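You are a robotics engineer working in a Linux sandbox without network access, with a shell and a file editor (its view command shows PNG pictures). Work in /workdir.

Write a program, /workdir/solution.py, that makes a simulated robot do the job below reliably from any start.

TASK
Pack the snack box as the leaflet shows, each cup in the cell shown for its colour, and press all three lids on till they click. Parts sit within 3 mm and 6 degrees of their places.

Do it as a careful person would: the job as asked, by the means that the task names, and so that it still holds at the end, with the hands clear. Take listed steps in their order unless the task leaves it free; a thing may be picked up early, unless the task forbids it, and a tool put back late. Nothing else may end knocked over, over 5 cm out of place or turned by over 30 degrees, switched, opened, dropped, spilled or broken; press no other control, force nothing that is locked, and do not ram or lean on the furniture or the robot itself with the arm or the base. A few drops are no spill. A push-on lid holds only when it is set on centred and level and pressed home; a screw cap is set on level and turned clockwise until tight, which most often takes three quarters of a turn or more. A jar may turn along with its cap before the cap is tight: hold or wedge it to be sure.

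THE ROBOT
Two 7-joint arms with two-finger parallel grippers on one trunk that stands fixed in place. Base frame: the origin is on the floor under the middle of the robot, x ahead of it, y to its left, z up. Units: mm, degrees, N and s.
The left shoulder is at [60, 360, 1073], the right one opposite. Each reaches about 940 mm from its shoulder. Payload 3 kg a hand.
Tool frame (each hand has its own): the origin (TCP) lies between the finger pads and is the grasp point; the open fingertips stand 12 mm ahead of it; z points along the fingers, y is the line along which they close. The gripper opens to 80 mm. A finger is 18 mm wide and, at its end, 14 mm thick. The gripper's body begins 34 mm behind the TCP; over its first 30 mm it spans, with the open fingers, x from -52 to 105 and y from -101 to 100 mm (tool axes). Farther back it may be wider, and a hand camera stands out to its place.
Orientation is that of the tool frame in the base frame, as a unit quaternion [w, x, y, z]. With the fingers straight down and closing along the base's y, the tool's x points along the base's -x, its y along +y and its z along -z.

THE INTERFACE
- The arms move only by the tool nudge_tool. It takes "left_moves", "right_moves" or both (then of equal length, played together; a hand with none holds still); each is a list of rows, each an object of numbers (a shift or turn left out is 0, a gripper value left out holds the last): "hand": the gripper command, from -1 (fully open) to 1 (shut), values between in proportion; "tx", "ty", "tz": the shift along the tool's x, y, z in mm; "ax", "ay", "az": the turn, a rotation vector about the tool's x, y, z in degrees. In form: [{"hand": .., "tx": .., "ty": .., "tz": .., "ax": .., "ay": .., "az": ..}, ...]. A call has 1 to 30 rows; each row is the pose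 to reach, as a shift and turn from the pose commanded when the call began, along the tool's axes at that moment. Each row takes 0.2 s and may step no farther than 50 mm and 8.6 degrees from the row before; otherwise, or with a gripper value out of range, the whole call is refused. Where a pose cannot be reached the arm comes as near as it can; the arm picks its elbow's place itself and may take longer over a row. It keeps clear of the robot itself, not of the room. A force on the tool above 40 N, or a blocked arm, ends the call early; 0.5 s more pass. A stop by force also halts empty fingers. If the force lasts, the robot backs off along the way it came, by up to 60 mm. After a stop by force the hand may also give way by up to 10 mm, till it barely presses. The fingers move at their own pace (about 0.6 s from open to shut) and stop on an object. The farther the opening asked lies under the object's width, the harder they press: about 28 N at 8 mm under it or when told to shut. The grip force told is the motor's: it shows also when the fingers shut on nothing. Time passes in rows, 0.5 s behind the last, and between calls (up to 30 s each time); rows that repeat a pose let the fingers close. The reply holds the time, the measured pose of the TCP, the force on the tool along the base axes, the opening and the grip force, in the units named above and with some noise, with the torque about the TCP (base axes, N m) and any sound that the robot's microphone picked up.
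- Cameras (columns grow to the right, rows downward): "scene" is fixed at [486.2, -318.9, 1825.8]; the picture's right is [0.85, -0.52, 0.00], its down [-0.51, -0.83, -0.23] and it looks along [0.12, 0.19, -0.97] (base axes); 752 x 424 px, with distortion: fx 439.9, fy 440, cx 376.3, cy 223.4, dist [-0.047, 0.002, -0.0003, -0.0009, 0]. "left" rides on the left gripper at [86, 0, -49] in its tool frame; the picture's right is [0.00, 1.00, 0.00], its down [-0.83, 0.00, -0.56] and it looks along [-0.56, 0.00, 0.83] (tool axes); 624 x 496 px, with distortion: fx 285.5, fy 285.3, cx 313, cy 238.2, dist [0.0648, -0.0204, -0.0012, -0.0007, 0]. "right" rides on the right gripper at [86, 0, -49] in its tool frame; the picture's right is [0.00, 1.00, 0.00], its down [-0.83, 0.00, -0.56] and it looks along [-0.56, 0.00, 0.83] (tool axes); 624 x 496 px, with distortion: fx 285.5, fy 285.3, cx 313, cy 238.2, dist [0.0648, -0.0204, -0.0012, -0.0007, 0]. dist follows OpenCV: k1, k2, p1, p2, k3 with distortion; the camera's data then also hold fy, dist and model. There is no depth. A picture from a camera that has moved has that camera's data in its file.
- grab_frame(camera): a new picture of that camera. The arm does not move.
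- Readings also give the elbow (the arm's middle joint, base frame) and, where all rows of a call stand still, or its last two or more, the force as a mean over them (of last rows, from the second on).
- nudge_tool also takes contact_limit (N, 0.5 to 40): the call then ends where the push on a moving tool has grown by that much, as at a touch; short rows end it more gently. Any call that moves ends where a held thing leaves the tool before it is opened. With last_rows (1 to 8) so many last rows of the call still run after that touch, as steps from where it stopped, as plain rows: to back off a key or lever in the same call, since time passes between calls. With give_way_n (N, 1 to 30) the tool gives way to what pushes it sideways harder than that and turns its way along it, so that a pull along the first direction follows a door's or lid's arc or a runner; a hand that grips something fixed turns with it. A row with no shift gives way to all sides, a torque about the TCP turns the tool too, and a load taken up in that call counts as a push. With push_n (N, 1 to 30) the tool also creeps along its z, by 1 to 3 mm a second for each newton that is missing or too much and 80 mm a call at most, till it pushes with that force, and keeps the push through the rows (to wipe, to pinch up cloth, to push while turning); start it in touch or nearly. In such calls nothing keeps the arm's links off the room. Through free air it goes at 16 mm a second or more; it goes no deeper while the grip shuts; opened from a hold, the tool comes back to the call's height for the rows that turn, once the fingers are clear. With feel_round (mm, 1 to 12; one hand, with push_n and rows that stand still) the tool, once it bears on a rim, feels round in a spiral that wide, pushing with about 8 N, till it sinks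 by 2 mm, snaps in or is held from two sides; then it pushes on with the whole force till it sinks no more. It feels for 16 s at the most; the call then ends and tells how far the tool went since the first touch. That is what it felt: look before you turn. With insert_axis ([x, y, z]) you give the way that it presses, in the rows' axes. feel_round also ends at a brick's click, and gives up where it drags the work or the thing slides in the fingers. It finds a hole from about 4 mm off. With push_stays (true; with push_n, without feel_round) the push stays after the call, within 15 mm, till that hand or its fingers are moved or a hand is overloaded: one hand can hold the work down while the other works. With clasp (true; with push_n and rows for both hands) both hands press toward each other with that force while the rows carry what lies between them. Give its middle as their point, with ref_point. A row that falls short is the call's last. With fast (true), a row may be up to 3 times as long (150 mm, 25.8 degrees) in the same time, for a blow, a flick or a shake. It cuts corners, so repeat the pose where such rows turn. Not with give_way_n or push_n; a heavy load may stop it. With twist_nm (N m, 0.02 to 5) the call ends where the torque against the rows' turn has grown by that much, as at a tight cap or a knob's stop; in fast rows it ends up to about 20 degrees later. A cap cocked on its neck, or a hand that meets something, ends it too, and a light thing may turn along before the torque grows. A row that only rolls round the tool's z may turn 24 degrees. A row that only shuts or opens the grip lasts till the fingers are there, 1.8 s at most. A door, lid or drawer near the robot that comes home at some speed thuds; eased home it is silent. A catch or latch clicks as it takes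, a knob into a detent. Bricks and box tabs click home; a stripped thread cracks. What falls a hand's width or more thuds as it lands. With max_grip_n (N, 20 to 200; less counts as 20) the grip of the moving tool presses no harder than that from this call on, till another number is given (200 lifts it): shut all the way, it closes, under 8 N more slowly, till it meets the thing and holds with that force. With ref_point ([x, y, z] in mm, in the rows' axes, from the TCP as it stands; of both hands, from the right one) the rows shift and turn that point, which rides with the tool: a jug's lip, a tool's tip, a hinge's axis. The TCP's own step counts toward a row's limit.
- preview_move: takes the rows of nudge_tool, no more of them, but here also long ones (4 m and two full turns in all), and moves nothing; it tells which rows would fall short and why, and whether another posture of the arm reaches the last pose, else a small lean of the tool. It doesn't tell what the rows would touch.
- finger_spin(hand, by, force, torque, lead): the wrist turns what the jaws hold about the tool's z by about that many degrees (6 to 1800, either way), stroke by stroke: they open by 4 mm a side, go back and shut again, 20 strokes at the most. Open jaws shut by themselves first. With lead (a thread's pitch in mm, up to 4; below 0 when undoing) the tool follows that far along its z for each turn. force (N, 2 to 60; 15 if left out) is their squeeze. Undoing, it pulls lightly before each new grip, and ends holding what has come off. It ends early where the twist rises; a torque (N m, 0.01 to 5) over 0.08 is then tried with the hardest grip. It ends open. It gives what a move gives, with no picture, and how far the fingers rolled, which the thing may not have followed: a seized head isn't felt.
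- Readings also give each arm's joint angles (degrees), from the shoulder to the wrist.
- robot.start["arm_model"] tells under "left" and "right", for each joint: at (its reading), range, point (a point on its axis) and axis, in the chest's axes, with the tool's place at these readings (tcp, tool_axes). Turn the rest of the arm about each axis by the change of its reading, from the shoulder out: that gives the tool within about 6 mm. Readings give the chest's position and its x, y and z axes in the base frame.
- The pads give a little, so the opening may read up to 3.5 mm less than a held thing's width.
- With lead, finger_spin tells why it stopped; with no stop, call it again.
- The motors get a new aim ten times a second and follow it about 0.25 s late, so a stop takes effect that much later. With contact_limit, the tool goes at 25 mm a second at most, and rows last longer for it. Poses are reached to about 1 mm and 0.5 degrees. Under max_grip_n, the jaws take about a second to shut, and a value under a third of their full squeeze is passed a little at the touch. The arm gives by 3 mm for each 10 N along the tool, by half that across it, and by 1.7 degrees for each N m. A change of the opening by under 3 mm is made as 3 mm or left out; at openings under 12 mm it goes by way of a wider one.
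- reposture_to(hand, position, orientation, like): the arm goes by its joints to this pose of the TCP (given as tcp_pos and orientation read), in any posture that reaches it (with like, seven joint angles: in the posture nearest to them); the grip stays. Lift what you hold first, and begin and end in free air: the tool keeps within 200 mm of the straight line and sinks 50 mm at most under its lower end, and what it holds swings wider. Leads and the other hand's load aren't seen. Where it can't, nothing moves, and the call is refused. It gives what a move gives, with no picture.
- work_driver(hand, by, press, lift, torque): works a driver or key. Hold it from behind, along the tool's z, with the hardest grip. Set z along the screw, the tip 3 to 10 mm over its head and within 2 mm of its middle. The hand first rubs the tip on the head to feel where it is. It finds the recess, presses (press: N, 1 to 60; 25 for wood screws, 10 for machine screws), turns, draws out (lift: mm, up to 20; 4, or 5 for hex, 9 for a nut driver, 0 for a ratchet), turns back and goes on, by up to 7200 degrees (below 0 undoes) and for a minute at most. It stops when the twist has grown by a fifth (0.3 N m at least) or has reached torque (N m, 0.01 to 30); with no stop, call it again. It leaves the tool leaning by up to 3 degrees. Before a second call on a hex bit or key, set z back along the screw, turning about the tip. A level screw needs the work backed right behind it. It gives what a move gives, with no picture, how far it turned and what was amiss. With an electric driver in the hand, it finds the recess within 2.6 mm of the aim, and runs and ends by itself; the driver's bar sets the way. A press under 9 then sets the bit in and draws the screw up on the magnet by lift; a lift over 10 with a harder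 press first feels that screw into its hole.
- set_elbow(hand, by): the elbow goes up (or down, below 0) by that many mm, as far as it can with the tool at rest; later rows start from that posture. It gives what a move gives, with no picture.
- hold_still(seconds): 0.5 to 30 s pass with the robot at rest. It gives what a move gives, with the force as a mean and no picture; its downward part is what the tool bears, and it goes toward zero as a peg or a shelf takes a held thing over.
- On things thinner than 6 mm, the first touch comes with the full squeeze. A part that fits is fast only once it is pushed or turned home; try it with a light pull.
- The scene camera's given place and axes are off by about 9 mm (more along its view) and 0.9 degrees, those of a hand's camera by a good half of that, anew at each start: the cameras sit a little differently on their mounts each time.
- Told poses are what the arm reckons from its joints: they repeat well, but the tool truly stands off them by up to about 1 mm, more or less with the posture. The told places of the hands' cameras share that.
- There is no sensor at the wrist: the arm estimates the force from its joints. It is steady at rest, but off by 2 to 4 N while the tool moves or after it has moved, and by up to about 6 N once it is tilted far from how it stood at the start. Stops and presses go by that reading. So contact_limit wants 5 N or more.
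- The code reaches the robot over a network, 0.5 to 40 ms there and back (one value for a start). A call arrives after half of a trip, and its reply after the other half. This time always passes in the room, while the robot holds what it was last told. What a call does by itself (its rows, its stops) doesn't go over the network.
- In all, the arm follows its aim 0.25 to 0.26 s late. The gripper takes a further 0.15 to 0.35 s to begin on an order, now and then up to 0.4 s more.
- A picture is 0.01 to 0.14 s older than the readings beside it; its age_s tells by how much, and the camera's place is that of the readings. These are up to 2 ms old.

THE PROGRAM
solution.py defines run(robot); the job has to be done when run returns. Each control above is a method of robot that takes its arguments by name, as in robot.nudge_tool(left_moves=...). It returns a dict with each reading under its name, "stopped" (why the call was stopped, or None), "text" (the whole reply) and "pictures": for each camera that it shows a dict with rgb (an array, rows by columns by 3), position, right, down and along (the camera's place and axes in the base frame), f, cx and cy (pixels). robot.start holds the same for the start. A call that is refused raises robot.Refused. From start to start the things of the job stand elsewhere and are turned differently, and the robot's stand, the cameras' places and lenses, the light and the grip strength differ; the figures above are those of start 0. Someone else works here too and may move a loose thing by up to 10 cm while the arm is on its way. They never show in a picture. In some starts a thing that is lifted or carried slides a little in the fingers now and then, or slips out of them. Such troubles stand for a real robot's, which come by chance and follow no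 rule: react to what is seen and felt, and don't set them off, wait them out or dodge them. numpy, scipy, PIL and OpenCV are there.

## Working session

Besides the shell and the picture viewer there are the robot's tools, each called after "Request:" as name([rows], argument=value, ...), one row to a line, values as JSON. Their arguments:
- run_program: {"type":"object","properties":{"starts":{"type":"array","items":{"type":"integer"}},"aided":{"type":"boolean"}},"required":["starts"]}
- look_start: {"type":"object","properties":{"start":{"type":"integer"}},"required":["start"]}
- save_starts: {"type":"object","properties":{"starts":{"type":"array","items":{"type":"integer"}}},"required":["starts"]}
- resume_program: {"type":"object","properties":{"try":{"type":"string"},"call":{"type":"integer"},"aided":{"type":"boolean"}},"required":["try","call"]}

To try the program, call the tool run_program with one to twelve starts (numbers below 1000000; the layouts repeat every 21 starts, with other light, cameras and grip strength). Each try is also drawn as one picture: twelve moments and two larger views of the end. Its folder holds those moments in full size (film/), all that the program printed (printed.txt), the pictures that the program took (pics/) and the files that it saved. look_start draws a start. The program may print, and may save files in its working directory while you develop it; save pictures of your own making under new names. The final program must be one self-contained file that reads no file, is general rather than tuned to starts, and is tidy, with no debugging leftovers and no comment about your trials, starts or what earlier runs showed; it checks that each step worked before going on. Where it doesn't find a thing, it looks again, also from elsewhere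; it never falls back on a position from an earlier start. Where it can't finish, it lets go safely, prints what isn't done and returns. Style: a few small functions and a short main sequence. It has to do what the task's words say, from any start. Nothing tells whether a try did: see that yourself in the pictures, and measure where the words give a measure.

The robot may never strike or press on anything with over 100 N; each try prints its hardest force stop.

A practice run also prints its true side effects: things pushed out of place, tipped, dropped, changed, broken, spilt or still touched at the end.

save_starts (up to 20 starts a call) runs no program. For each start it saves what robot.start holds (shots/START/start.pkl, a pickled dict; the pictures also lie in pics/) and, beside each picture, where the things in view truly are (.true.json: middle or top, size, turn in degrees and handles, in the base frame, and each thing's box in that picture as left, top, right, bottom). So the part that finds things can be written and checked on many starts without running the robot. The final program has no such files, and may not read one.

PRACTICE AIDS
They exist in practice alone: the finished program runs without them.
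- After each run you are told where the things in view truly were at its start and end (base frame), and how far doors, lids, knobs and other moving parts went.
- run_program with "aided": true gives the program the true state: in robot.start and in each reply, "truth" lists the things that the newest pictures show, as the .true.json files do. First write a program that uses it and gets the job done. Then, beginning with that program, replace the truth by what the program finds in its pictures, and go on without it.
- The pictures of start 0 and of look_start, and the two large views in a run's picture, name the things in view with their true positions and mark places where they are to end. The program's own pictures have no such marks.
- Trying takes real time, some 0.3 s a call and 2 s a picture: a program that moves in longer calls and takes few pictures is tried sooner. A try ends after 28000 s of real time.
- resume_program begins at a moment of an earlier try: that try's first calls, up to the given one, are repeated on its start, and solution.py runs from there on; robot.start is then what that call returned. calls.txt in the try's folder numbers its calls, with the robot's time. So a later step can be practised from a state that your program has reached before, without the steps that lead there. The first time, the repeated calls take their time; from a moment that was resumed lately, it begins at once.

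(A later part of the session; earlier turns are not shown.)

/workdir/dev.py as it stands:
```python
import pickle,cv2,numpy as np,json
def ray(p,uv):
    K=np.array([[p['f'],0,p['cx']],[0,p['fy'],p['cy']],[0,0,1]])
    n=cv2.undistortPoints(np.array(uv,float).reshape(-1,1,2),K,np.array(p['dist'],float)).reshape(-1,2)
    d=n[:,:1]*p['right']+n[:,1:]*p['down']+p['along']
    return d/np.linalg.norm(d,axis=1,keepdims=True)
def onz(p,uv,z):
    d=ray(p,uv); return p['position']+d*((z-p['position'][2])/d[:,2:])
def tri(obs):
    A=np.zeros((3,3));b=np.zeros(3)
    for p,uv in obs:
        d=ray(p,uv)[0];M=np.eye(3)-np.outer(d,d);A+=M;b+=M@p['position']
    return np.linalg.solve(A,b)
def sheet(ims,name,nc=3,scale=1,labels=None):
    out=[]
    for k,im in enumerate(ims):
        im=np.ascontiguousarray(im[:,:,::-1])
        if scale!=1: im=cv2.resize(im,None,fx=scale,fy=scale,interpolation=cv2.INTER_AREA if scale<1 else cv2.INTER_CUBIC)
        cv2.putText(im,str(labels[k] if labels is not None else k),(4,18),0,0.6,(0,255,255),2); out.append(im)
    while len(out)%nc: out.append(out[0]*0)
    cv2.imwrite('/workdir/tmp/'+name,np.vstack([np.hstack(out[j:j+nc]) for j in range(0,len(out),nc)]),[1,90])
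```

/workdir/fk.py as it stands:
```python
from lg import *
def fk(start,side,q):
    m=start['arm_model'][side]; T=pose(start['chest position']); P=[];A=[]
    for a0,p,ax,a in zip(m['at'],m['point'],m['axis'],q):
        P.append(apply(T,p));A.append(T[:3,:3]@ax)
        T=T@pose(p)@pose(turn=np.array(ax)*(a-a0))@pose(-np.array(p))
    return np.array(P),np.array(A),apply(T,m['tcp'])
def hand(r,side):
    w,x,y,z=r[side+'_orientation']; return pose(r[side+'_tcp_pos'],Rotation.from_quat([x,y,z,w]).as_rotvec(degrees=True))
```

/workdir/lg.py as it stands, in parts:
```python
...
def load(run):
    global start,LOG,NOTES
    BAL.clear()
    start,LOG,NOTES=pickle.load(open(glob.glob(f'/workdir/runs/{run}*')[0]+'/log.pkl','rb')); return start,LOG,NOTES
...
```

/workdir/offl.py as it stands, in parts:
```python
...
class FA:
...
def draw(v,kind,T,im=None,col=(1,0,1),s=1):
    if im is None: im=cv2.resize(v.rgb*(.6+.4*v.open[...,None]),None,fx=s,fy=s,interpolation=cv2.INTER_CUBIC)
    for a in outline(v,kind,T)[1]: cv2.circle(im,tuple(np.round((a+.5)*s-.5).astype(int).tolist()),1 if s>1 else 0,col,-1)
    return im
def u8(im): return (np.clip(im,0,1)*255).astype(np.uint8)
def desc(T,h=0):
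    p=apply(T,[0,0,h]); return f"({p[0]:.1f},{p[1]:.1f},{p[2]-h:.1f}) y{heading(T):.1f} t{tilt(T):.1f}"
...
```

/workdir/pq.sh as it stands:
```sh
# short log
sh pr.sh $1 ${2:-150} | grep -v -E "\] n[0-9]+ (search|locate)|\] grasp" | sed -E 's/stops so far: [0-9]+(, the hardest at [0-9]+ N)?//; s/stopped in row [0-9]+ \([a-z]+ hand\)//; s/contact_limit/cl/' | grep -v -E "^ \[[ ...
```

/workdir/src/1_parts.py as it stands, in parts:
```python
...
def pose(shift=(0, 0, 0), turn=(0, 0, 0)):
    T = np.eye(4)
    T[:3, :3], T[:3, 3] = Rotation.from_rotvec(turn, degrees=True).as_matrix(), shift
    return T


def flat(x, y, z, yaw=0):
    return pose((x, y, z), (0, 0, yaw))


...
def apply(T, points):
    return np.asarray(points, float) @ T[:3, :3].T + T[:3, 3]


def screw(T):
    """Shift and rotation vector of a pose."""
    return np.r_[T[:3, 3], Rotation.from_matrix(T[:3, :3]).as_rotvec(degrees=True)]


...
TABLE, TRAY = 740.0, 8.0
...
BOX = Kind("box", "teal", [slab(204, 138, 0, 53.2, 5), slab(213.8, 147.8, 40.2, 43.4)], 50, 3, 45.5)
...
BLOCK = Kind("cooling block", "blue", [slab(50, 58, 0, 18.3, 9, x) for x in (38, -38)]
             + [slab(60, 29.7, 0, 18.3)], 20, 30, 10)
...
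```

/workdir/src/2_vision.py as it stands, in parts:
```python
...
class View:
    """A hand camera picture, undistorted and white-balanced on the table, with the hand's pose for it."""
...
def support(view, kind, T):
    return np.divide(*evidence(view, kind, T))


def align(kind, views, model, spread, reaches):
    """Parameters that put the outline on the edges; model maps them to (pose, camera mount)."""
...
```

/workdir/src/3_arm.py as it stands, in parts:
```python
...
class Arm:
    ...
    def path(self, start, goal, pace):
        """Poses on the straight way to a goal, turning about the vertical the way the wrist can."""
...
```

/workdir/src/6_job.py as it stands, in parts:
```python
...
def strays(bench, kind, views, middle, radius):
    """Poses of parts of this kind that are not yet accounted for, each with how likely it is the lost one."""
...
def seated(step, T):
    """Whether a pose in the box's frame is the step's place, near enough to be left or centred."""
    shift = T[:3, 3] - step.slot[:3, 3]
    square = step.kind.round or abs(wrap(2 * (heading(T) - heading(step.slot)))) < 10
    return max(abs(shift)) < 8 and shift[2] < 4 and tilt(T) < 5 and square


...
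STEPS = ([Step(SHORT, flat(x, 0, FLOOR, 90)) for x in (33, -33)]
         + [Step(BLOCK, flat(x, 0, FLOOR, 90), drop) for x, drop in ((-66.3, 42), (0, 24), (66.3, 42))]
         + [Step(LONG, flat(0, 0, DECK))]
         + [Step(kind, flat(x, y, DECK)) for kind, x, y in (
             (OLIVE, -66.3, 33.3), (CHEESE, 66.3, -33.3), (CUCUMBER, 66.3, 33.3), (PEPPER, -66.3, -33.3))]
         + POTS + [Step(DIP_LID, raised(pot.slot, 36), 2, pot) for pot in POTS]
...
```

```bash
cd /workdir && cat mont.py; cat lg.py; cat offl.py | head -60; cat drop.txt; python3 - <<'E'
import cv2,numpy as np
def m(d,names,out,cols=3):
    ims=[cv2.putText(cv2.imread(f'{d}/{n}.png'),n,(5,20),0,.6,(0,255,255),2) for n in names]
    while len(ims)%cols: ims.append(ims[0]*0)
    cv2.imwrite(out,np.vstack([np.hstack(ims[i:i+cols]) for i in range(0,len(ims),cols)]))
m('runs/029_start72/pics',['236_left','239_right','242_right','244_right','250_right','271_right'],'tmp/a.jpg')
m('runs/029_start81/pics',['434_right','439_right','441_right','443_right','449_right','451_right'],'tmp/b.jpg')
E
```

```text
import pickle,cv2,numpy as np
for cam,(nc,per) in {'scene':(2,6),'left':(3,6),'right':(3,6)}.items():
    ims=[]
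    for i in range(20):
        s=pickle.load(open(f'shots/{i}/start.pkl','rb'))
        im=s['pictures'][cam]['rgb'][:,:,::-1].copy()
        cv2.putText(im,str(i),(5,25),0,0.9,(0,255,255),2)
        ims.append(im)
    for k in range(0,20,per):
        g=ims[k:k+per]
        while len(g)%nc: g.append(g[0]*0)
        cv2.imwrite(f'tmp/m_{cam}_{k}.jpg',np.vstack([np.hstack(g[j:j+nc]) for j in range(0,len(g),nc)]),[1,90])
from offl import *
import sys
def load(run):
    global start,LOG,NOTES
    BAL.clear()
    start,LOG,NOTES=pickle.load(open(glob.glob(f'/workdir/runs/{run}*')[0]+'/log.pkl','rb')); return start,LOG,NOTES
KINDS={k.name:k for k in list(globals().values()) if isinstance(k,Kind)}
def pic(i): return list(LOG[i][2]['pictures'].values())[0]
BAL={}
def mkview(i,hand,mount,gap):
    side=LOG[i][1]['camera']; key=(id(LOG),side)
    if key not in BAL:
        a=FA(hand,mount,gap); View(pic(next(j for j,l in enumerate(LOG) if l[0]=='grab_frame' and l[1]['camera']==side)),a); BAL[key]=a.balance
    a=FA(hand,mount,gap); a.balance=BAL[key]; return View(pic(i),a)
def truth(i):
    t=LOG[i][2].get('truth',[]); return t['things'] if isinstance(t,dict) else t
import pickle,glob,numpy as np,cv2,time
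from dev import sheet
np.set_printoptions(linewidth=200,suppress=True,precision=2)
exec(''.join(open(f).read() for f in sorted(glob.glob('/workdir/src/[1-7]*.py'))))
class FA:
    def __init__(s,T,mount,opening,cal=True): s.pose,s.mount,s.opening,s.calibrated=T,mount,opening,cal; s.balance=None
def draw(v,kind,T,im=None,col=(1,0,1),s=1):
    if im is None: im=cv2.resize(v.rgb*(.6+.4*v.open[...,None]),None,fx=s,fy=s,interpolation=cv2.INTER_CUBIC)
    for a in outline(v,kind,T)[1]: cv2.circle(im,tuple(np.round((a+.5)*s-.5).astype(int).tolist()),1 if s>1 else 0,col,-1)
    return im
def u8(im): return (np.clip(im,0,1)*255).astype(np.uint8)
def desc(T,h=0):
    p=apply(T,[0,0,h]); return f"({p[0]:.1f},{p[1]:.1f},{p[2]-h:.1f}) y{heading(T):.1f} t{tilt(T):.1f}"
def crop(v,kind,T,reach=2,s=3,half=150,gain=1.3):
    im=cv2.resize(v.rgb*(.6+.4*v.open[...,None])*gain,None,fx=s,fy=s,interpolation=cv2.INTER_CUBIC)
    for a in outline(v,kind,T,reach)[1]: cv2.circle(im,tuple(np.round((a+.5)*s-.5).astype(int).tolist()),1,(1,0,1),-1)
    for a in match(v,kind,T,reach)[2]: cv2.circle(im,tuple(np.round((a+.5)*s-.5).astype(int).tolist()),1,(0,1,0),-1)
    u=np.clip((v.project(apply(T,[0,0,kind.height*.7]))*s).astype(int),0,[624*s,496*s])
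    return u8(np.pad(im,((half,half),(half,half),(0,0)))[u[1]:u[1]+2*half,u[0]:u[0]+2*half])
# test harness: lets go of chosen parts during the carry, once each
_place, _dropped, ALL = place, set(), list(STEPS)
STEPS[:] = [ALL[n] for n in globals().get('KEEP', range(15))]
_rng = np.random.default_rng()
DROPS = [n for n in DROPS if _rng.random() < globals().get("P", 1)]
def place(bench, arm, step):
    if ALL.index(step) in DROPS and step not in _dropped:
        _dropped.add(step)
        start = arm.aim
        way = list(arm.path(arm.aim, arm.lifted(start), 25))
        arm.aim = way[-1]
        slot = step.slot @ plan_drop(arm, step.kind, arm.load.held, bench.box @ step.slot)[1]
        rest = list(arm.path(arm.aim, arm.lifted(bench.box @ slot @ inv(arm.load.held)), 25))
        arm.aim = start
        k = len(way) - 2 + int(_rng.random() ** 1.3 * len(rest) * .7)
        poses = (way + rest)[:k + 4]
        if step.kind in CUPS and globals().get('TIP'):
            k = max(k, len(way)); poses = (way + rest)[:k]
            arm.move(poses[-1], 25); start = arm.aim
            poses, k = [raised(start, 4 * n) @ pose(turn=(0, 8 * n, 0)) for n in (1, 2, 3, 4, 5, 5, 5, 5)], 5
        rows = [dict(zip(ROW, screw(inv(start) @ T).tolist())) for T in poses]
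        for row in rows[k:]:
            row['hand'] = float(np.clip(1 - (arm.opening + 14) / 40, -1, 1))
        arm.load = None
        arm.send(rows[:30])
        raise Trouble(f"TEST drop at row {k}/{len(way)}+{len(rest)}", arm.pose[:3, 3])
    return _place(bench, arm, step)
_pack = pack
def pack(bench, step):
    try:
        _pack(bench, step)
    except Lost as e:
        print("TEST gave up:", step.kind.name, e)
        let_go(bench)
        if step.kind in DIVIDERS + (BLOCK,) or step.kind is POT: raise
```

View /workdir/tmp/a.jpg

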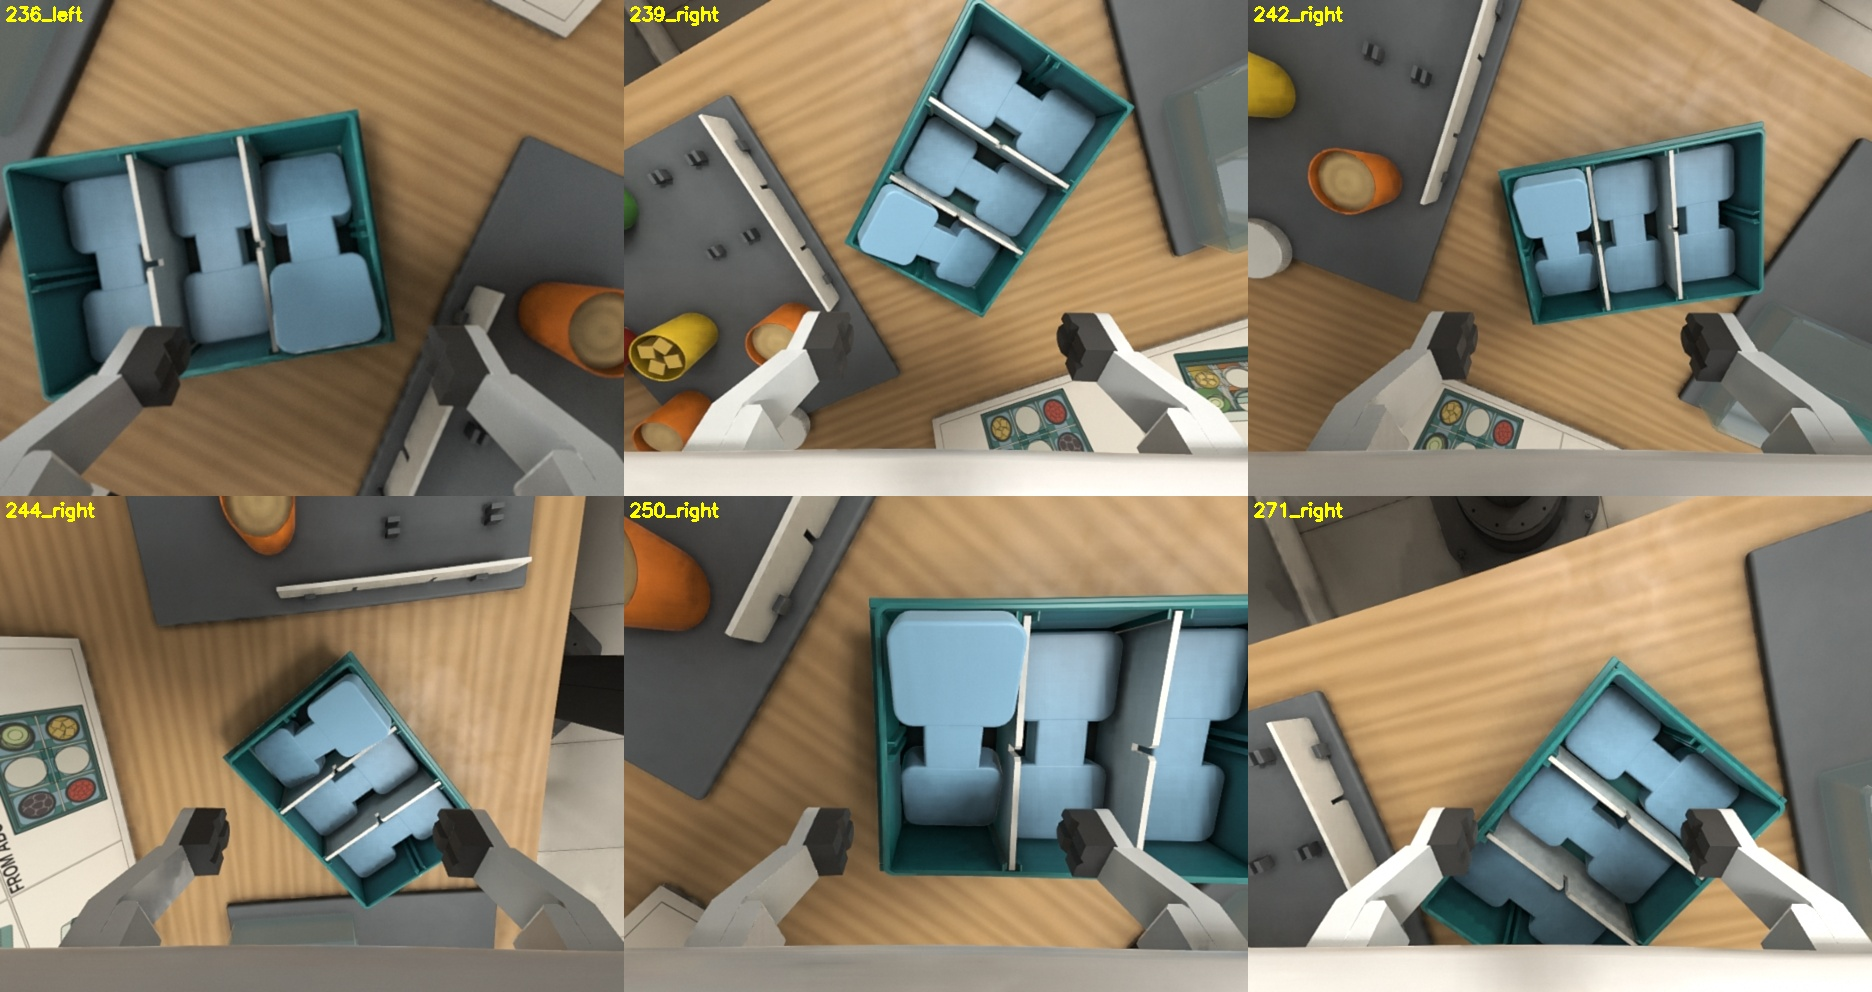

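View /workdir/tmp/b.jpg

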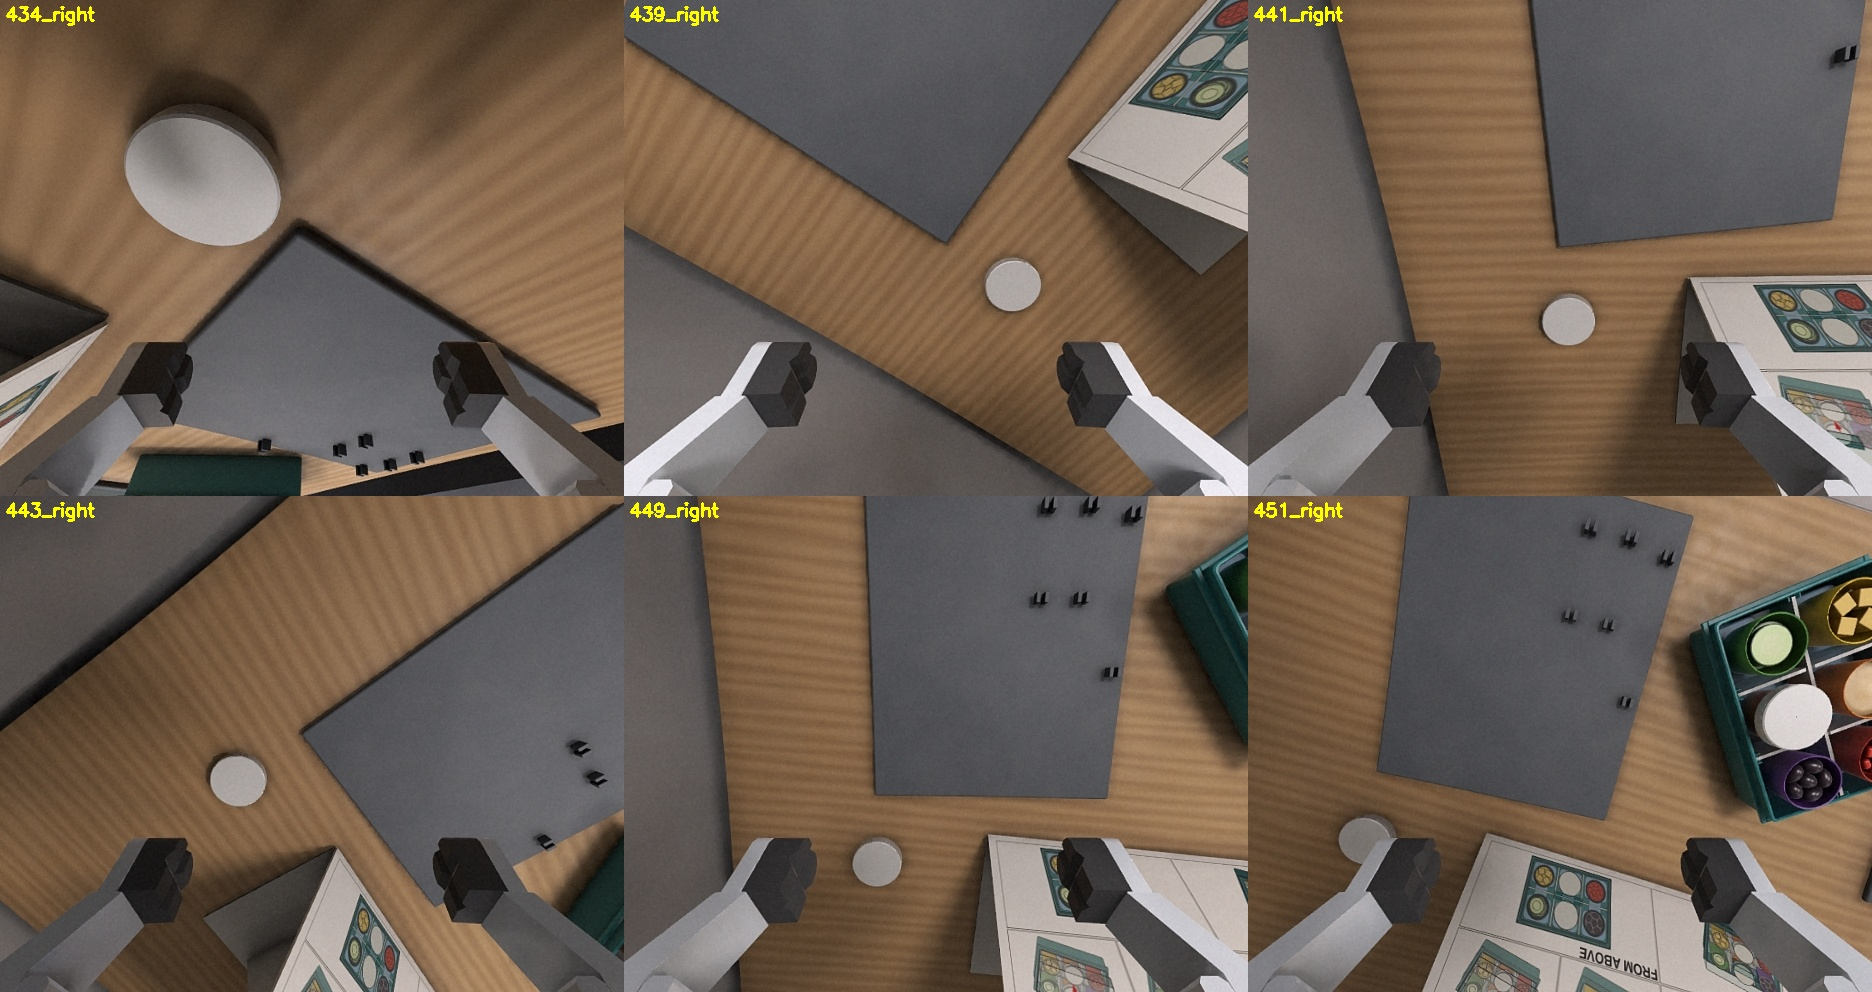

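```bash
cd /workdir && cat runs/029_start72/pics/236_left.json; echo; ls runs/029_start72/pics/*.png | xargs -n1 basename | tr '\n' ' '; echo; python3 - <<'E'
import json
d=json.load(open('/workdir/shots/0/pics/000_scene.true.json')) if __import__('os').path.exists('/workdir/shots/0/pics/000_scene.true.json') else None
print(str(d)[:1500])
E
ls shots/0 shots/0/pics; cat dev.py | head -30; cat chk.py; cat pt.sh
```

```text
{"position": [682.4, -73.6, 965.1], "right": [0.4194, -0.9078, 0.0014], "down": [-0.9078, -0.4194, 0.0027], "along": [-0.0019, -0.0024, -1.0], "f": 285.5, "cx": 313.0, "cy": 238.2, "fy": 285.3, "dist": [0.0648, -0.0204, -0.0012, -0.0007, 0], "model": "radial", "age_s": 0.126}
000_left.png 000_right.png 000_scene.png 004_left.png 007_left.png 010_left.png 012_left.png 014_left.png 018_right.png 021_right.png 023_right.png 025_right.png 029_left.png 044_left.png 048_left.png 051_left.png 053_left.png 055_left.png 058_left.png 060_left.png 062_left.png 065_left.png 068_left.png 072_right.png 076_right.png 078_right.png 081_right.png 083_right.png 085_right.png 088_right.png 090_right.png 094_right.png 097_right.png 100_right.png 110_right.png 124_right.png 126_right.png 129_right.png 138_right.png 151_right.png 155_left.png 157_left.png 160_left.png 170_right.png 178_left.png 181_left.png 184_left.png 193_right.png 201_left.png 204_left.png 206_left.png 216_right.png 221_right.png 236_left.png 239_right.png 242_right.png 244_right.png 246_right.png 248_right.png 250_right.png 260_right.png 262_right.png 264_right.png 266_right.png 268_right.png 271_right.png 
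{'time_s': 0.0, 'things': [{'name': 'snack box', 'centre': [687.0, -25.0, 767.0], 'size': [214.0, 148.0, 54.0], 'yaw': 174.0, 'tilt': 0, 'foot_top_z': [740.0, 794.0], 'box': [331, 143, 433, 230]}, {'name': 'cooling block', 'centre': [591.0, 368.0, 758.0], 'size': [58.0, 126.0, 20.0], 'yaw': -136.0, 'tilt': 0, 'foot_top_z': [748.0, 768.0], 'box': [285, 79, 302, 104]}, {'name': 'cooling block', 'centre': [619.0, 245.0, 758.0], 'size': [58.0, 126.0, 20.0], 'yaw': -99.0, 'tilt': 0, 'foot_top_z': [748.0, 768.0], 'box': [284, 101, 333, 136]}, {'name': 'cooling block', 'centre': [606.0, 158.0, 758.0], 'size': [58.0, 126.0, 20.0], 'yaw': -99.0, 'tilt': 0, 'foot_top_z': [748.0, 768.0], 'box': [295, 129, 345, 166]}, {'name': 'short divider', 'centre': [630.0, -246.0, 772.0], 'size': [130.0, 3.0, 48.0], 'yaw': -1.0, 'tilt': 0, 'foot_top_z': [748.0, 796.0], 'box': [386, 257, 434, 287]}, {'name': 'short divider', 'centre': [630.0, -286.0, 772.0], 'size': [130.0, 3.0, 48.0], 'yaw': -1.0, 'tilt': 0, 'foot_top_z': [748.0, 796.0], 'box': [395, 271, 443, 302]}, {'name': 'long divider', 'centre': [671.0, -206.0, 762.0], 'size': [196.0, 3.0, 28.0], 'yaw': -1.0, 'tilt': 0, 'foot_top_z': [748.0, 775.0], 'box': [381, 230, 449, 272]}, {'name': 'pepper cup', 'centre': [685.0, -454.0, 770.0], 'size': [52.0, 52.0, 44.0], 'yaw': 17.0, 'tilt': 0, 'foot_top_z': [748.0, 792.0], 'box': [465, 324, 489, 347]}, {'name': 'cucumber cup', 'centre': [544.0, -344.0, 768.0], 'size': [52.0, 52.0, 44.0], 'yaw': -172.0
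shots/0:
pics
start.pkl

shots/0/pics:
000_left.json
000_left.png
000_left.true.json
000_right.json
000_right.png
000_right.true.json
000_scene.json
000_scene.png
000_scene.true.json
import pickle,cv2,numpy as np,json
def ray(p,uv):
    K=np.array([[p['f'],0,p['cx']],[0,p['fy'],p['cy']],[0,0,1]])
    n=cv2.undistortPoints(np.array(uv,float).reshape(-1,1,2),K,np.array(p['dist'],float)).reshape(-1,2)
    d=n[:,:1]*p['right']+n[:,1:]*p['down']+p['along']
    return d/np.linalg.norm(d,axis=1,keepdims=True)
def onz(p,uv,z):
    d=ray(p,uv); return p['position']+d*((z-p['position'][2])/d[:,2:])
def tri(obs):
    A=np.zeros((3,3));b=np.zeros(3)
    for p,uv in obs:
        d=ray(p,uv)[0];M=np.eye(3)-np.outer(d,d);A+=M;b+=M@p['position']
    return np.linalg.solve(A,b)
def sheet(ims,name,nc=3,scale=1,labels=None):
    out=[]
    for k,im in enumerate(ims):
        im=np.ascontiguousarray(im[:,:,::-1])
        if scale!=1: im=cv2.resize(im,None,fx=scale,fy=scale,interpolation=cv2.INTER_AREA if scale<1 else cv2.INTER_CUBIC)
        cv2.putText(im,str(labels[k] if labels is not None else k),(4,18),0,0.6,(0,255,255),2); out.append(im)
    while len(out)%nc: out.append(out[0]*0)
    cv2.imwrite('/workdir/tmp/'+name,np.vstack([np.hstack(out[j:j+nc]) for j in range(0,len(out),nc)]),[1,90])
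# end errors of each part in the box's frame, from the last truth in an aided log
from fk import *
for run in sys.argv[1:]:
    start,LOG,NOTES=load(run); last={}
    ts=[]
    for n,kw,r in LOG[-40:]:
        t=r.get('truth',[]); t=t['things'] if isinstance(t,dict) else t
        if len(t)>=len(ts)-1 and t: ts=t
    box=[t for t in ts if t['name']=='snack box'][0]; est=[x[2] for x in NOTES if x[1]=='box'][-1]
    yaw=box['yaw']+180*(abs(wrap(box['yaw']-heading(est)))>90); B=flat(*box['centre'][:2],740,yaw); out=[]
    for s in STEPS:
        c=[apply(inv(B),t['centre']) for t in ts if t['name'].endswith(s.kind.name)]
        if c: out.append('%s %.1f'%(s.kind.name[:3],min(norm(p[:2]-s.slot[:2,3]) for p in c)))
    print(run,' '.join(out))
# trouble lines only
for r in "$@"; do echo "== $r"; sh pq.sh $r 170 | grep -v -E "^ ?\[[0-9]+\]|^cpu" | uniq -c | cut -c1-130; done
```

```bash
cd /workdir && cat > rp.py <<'E'
# offline views from the pictures of a run without a log
from offl import *
import json,os
from PIL import Image
TOLD=pose((86,0,-49)); TOLD[:3,:3]=Rotation.from_matrix(np.array([[0,1,0],[-.83,0,-.56],[-.56,0,.83]]).T).as_matrix()
class Run:
    def __init__(s,run):
        s.d=glob.glob(f'/workdir/runs/{run}*')[0]+'/pics/'; s.arms={k:FA(None,TOLD.copy(),80,False) for k in('left','right')}
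        s.names=sorted(os.path.basename(f)[:-4] for f in glob.glob(s.d+'*.png') if not os.path.basename(f).startswith('000'))
        for k in s.arms: s.view(next(n for n in s.names if k in n))
    def view(s,n,opening=80):
        n=next(m for m in s.names if m.startswith('%03d'%n)) if isinstance(n,int) else n
        p=json.load(open(s.d+n+'.json')); p['rgb']=np.array(Image.open(s.d+n+'.png').convert('RGB'))
        C=np.eye(4); C[:3]=np.transpose([p[k] for k in('right','down','along','position')]); C=pose(*screw(C).reshape(2,3))
        a=s.arms[n.split('_')[1]]; a.pose=C@inv(TOLD); a.opening=opening; return View(p,a)
    def calibrate(s,ns,box):
        views=[s.view(n) for n in ns]; a=views[0].arm
        box,a.mount=align(BOX,views,lambda x:(box@flat(*x[:2],0,x[2]),TOLD@pose(x[3:6],x[6:])),(15,15,3,6,6,12,1,1,1),(30,20,12,8,5,3,2,2))
        a.calibrated=True; print('cal',desc(box),[round(float(support(v,BOX,box)),2) for v in views]); return box
E
cat > t30.py <<'E'
from rp import *
r=Run('029_start72'); box=flat(646,-27,TABLE,-56)
r.calibrate([48,51,53,55,58,60,62,65],box); box=r.calibrate([72,76,78,81,83,85,88,90],box)
class B: pass
b=B(); b.box=box; b.left=r.arms['left']; b.left.far=885; b.last_seen=apply(box,(66,0,30))
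packed=STEPS[:4]
b.things=lambda:[(BOX,box)]+[(s.kind,box@s.slot) for s in packed]
ims=[]
for ns in ([239,242,244],[260,262,264]):
    vs=[r.view(n) for n in ns]
    f=sorted(strays(b,BLOCK,vs,b.last_seen,250),key=lambda i:-i[0])
    for sh,T in f[:6]: print(round(sh,2),desc(inv(box)@T),screw(inv(box@STEPS[4].slot)@T),seated(STEPS[4],inv(box)@T))
    ims+=[u8(draw(v,BLOCK,f[0][1])) for v in vs]
sheet(ims,'a.jpg')
sheet([u8(r.view(n,30).rgb) for n in (204,206,216,221,260,268)],'b.jpg')
E
python3 t30.py
```

```text
cal (642.4,-23.8,740.0) y-56.1 t0.0 [1.0, 0.82, 1.0, 0.98, 0.99, 1.0, 0.98, 0.99]
cal (641.4,-25.1,740.0) y-56.3 t0.0 [0.98, 0.99, 1.0, 1.0, 0.92, 0.98, 0.86, 0.98]Traceback (most recent call last):
  File "/workdir/t30.py", line 11, in <module>
    f=sorted(strays(b,BLOCK,vs,b.last_seen,250),key=lambda i:-i[0])
             ~~~~~~^^^^^^^^^^^^^^^^^^^^^^^^^^^^
  File "<string>", line 1038, in strays
NameError: name 'note' is not defined. Did you mean: 'None'?
```

View /workdir/tmp/a.jpg

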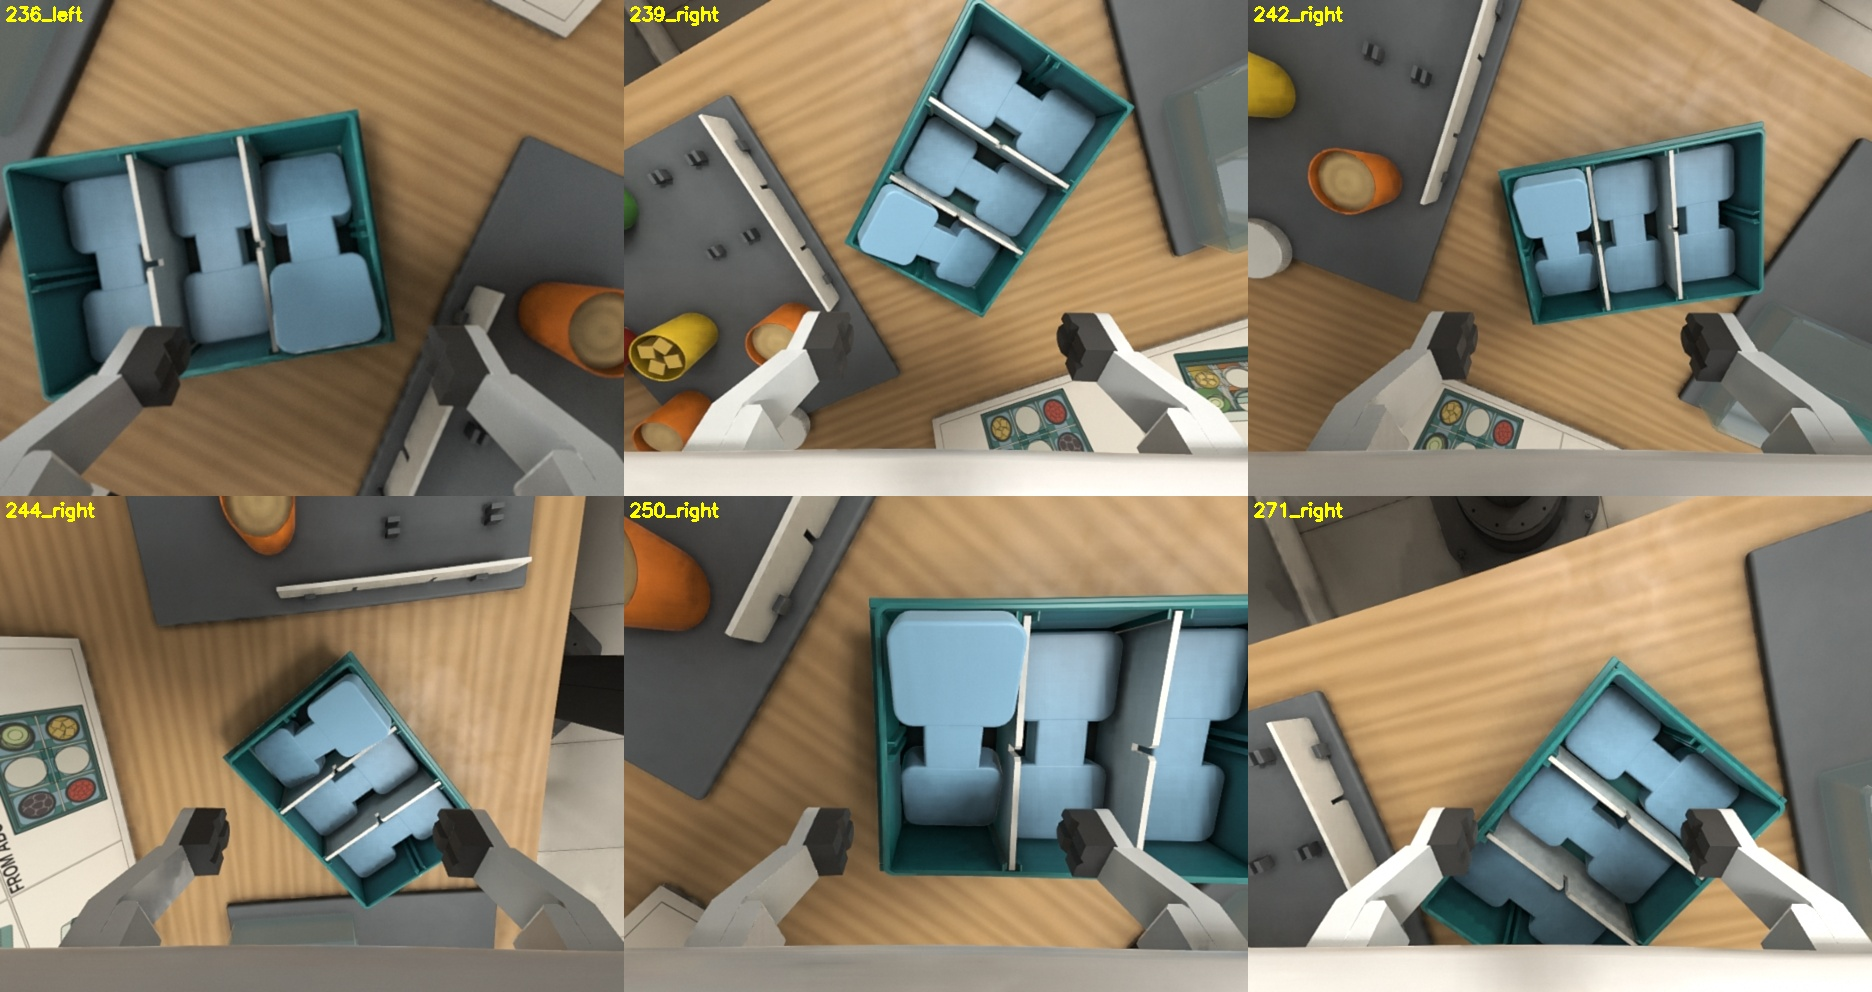

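View /workdir/tmp/b.jpg

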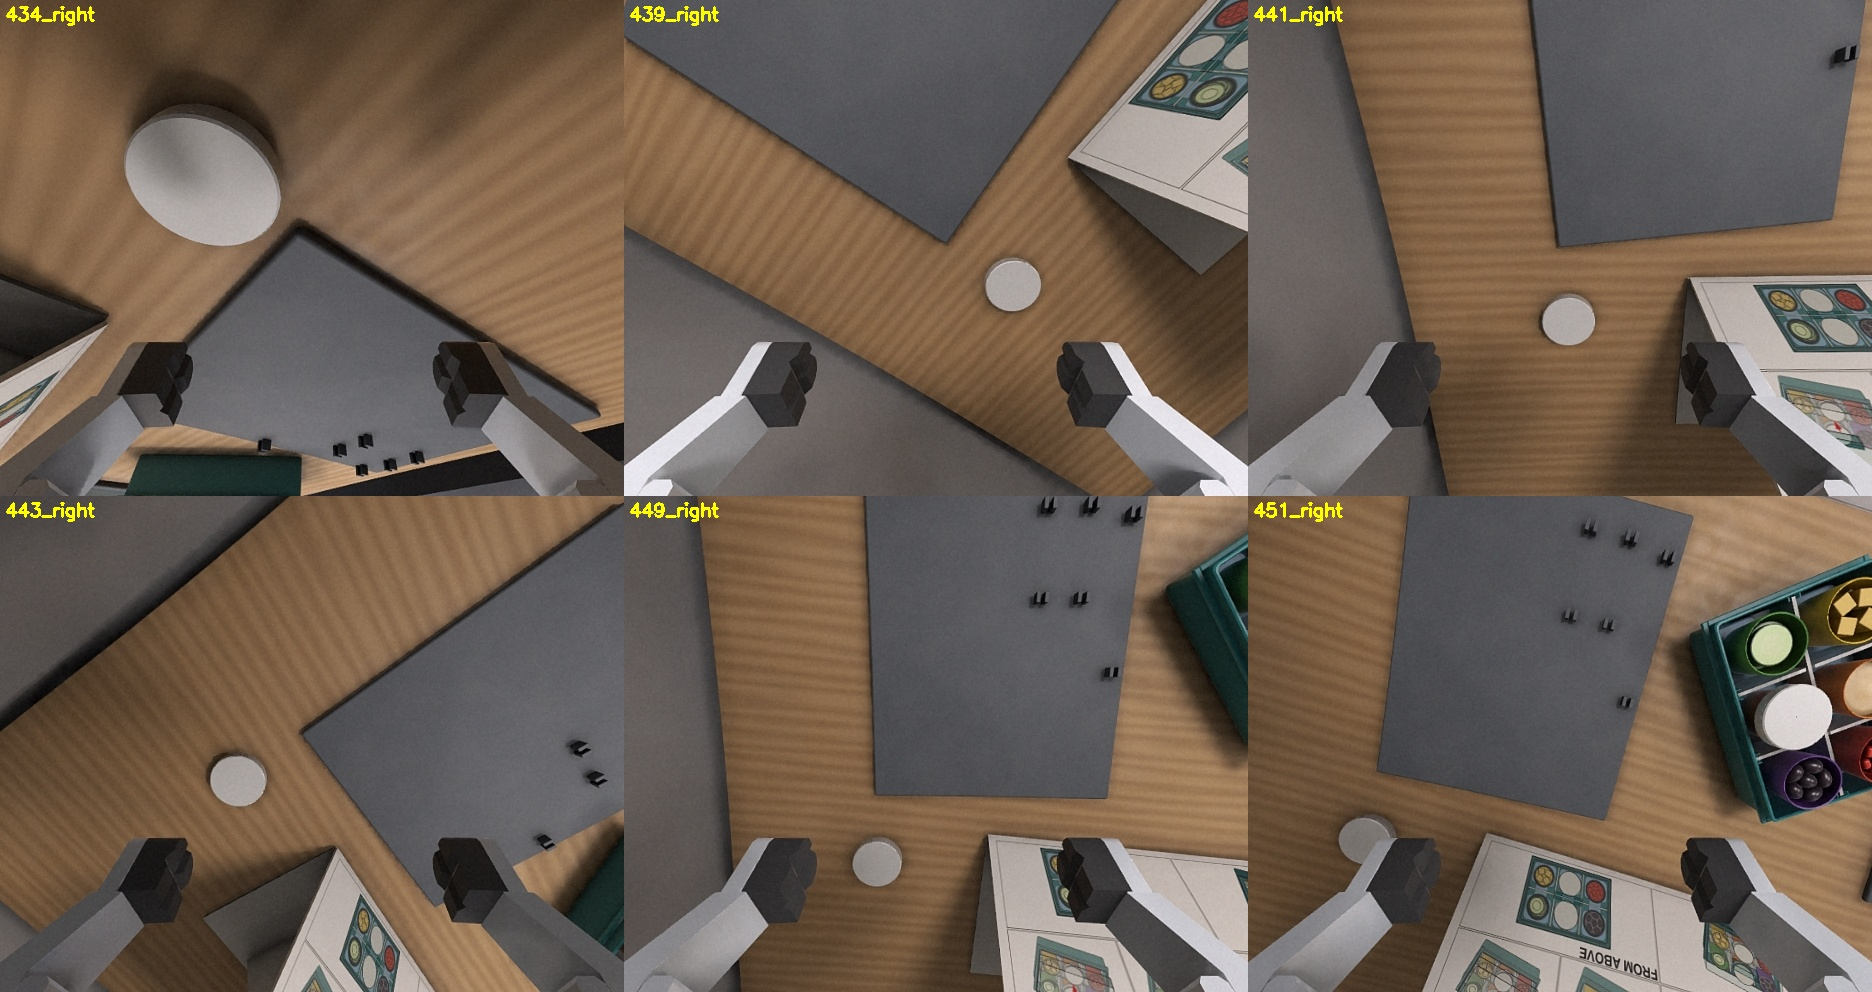

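```bash
cd /workdir && echo "def note(*a): pass" >> offl.py && python3 t30.py
```

```text
cal (642.4,-23.8,740.0) y-56.1 t0.0 [1.0, 0.82, 1.0, 0.98, 0.99, 1.0, 0.98, 0.99]
cal (641.4,-25.1,740.0) y-56.3 t0.0 [0.98, 0.99, 1.0, 1.0, 0.92, 0.98, 0.86, 0.98]
0.98 (64.5,-6.1,28.0) y91.2 t22.8 [-6.08  1.81 23.99 -0.14 22.77  1.18] False
0.98 (64.5,-6.1,28.0) y91.2 t22.8 [-6.08  1.81 23.99 -0.13 22.78  1.17] False
0.98 (64.5,-6.1,28.0) y91.2 t22.8 [-6.09  1.82 24.03 -0.09 22.81  1.18] False
0.92 (-45.1,-55.0,22.1) y-35.7 t90.0 [-55.04 111.39  18.11  69.7  -68.63 -68.63] False
0.92 (-45.7,-55.1,20.6) y-52.8 t90.0 [-55.07 112.03  16.55  69.68 -68.65 -68.65] False
0.92 (-45.8,-55.1,20.5) y-48.1 t90.0 [-55.07 112.09  16.48  69.68 -68.65 -68.65] False
0.92 (-41.7,-54.4,18.0) y-89.6 t90.0 [-54.38 107.96  13.98  72.62 -66.89 -72.18] False
0.92 (-41.7,-54.4,17.8) y-89.6 t90.0 [-54.4  108.04  13.79  72.6  -66.91 -72.17] False
0.91 (-41.6,-54.4,18.2) y-89.6 t90.0 [-54.36 107.86  14.21  72.59 -66.91 -72.14] False
0.91 (-41.8,-54.4,17.7) y-89.6 t90.0 [-54.4  108.09  13.71  72.54 -66.96 -72.1 ] False
0.91 (-24.4,-54.3,16.0) y-89.4 t90.0 [-54.28  90.7   11.99  69.57 -68.84 -68.84] False
0.9 (-41.4,-54.3,18.8) y-82.8 t90.0 [-54.3  107.74  14.85  69.58 -68.81 -68.82] False
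```

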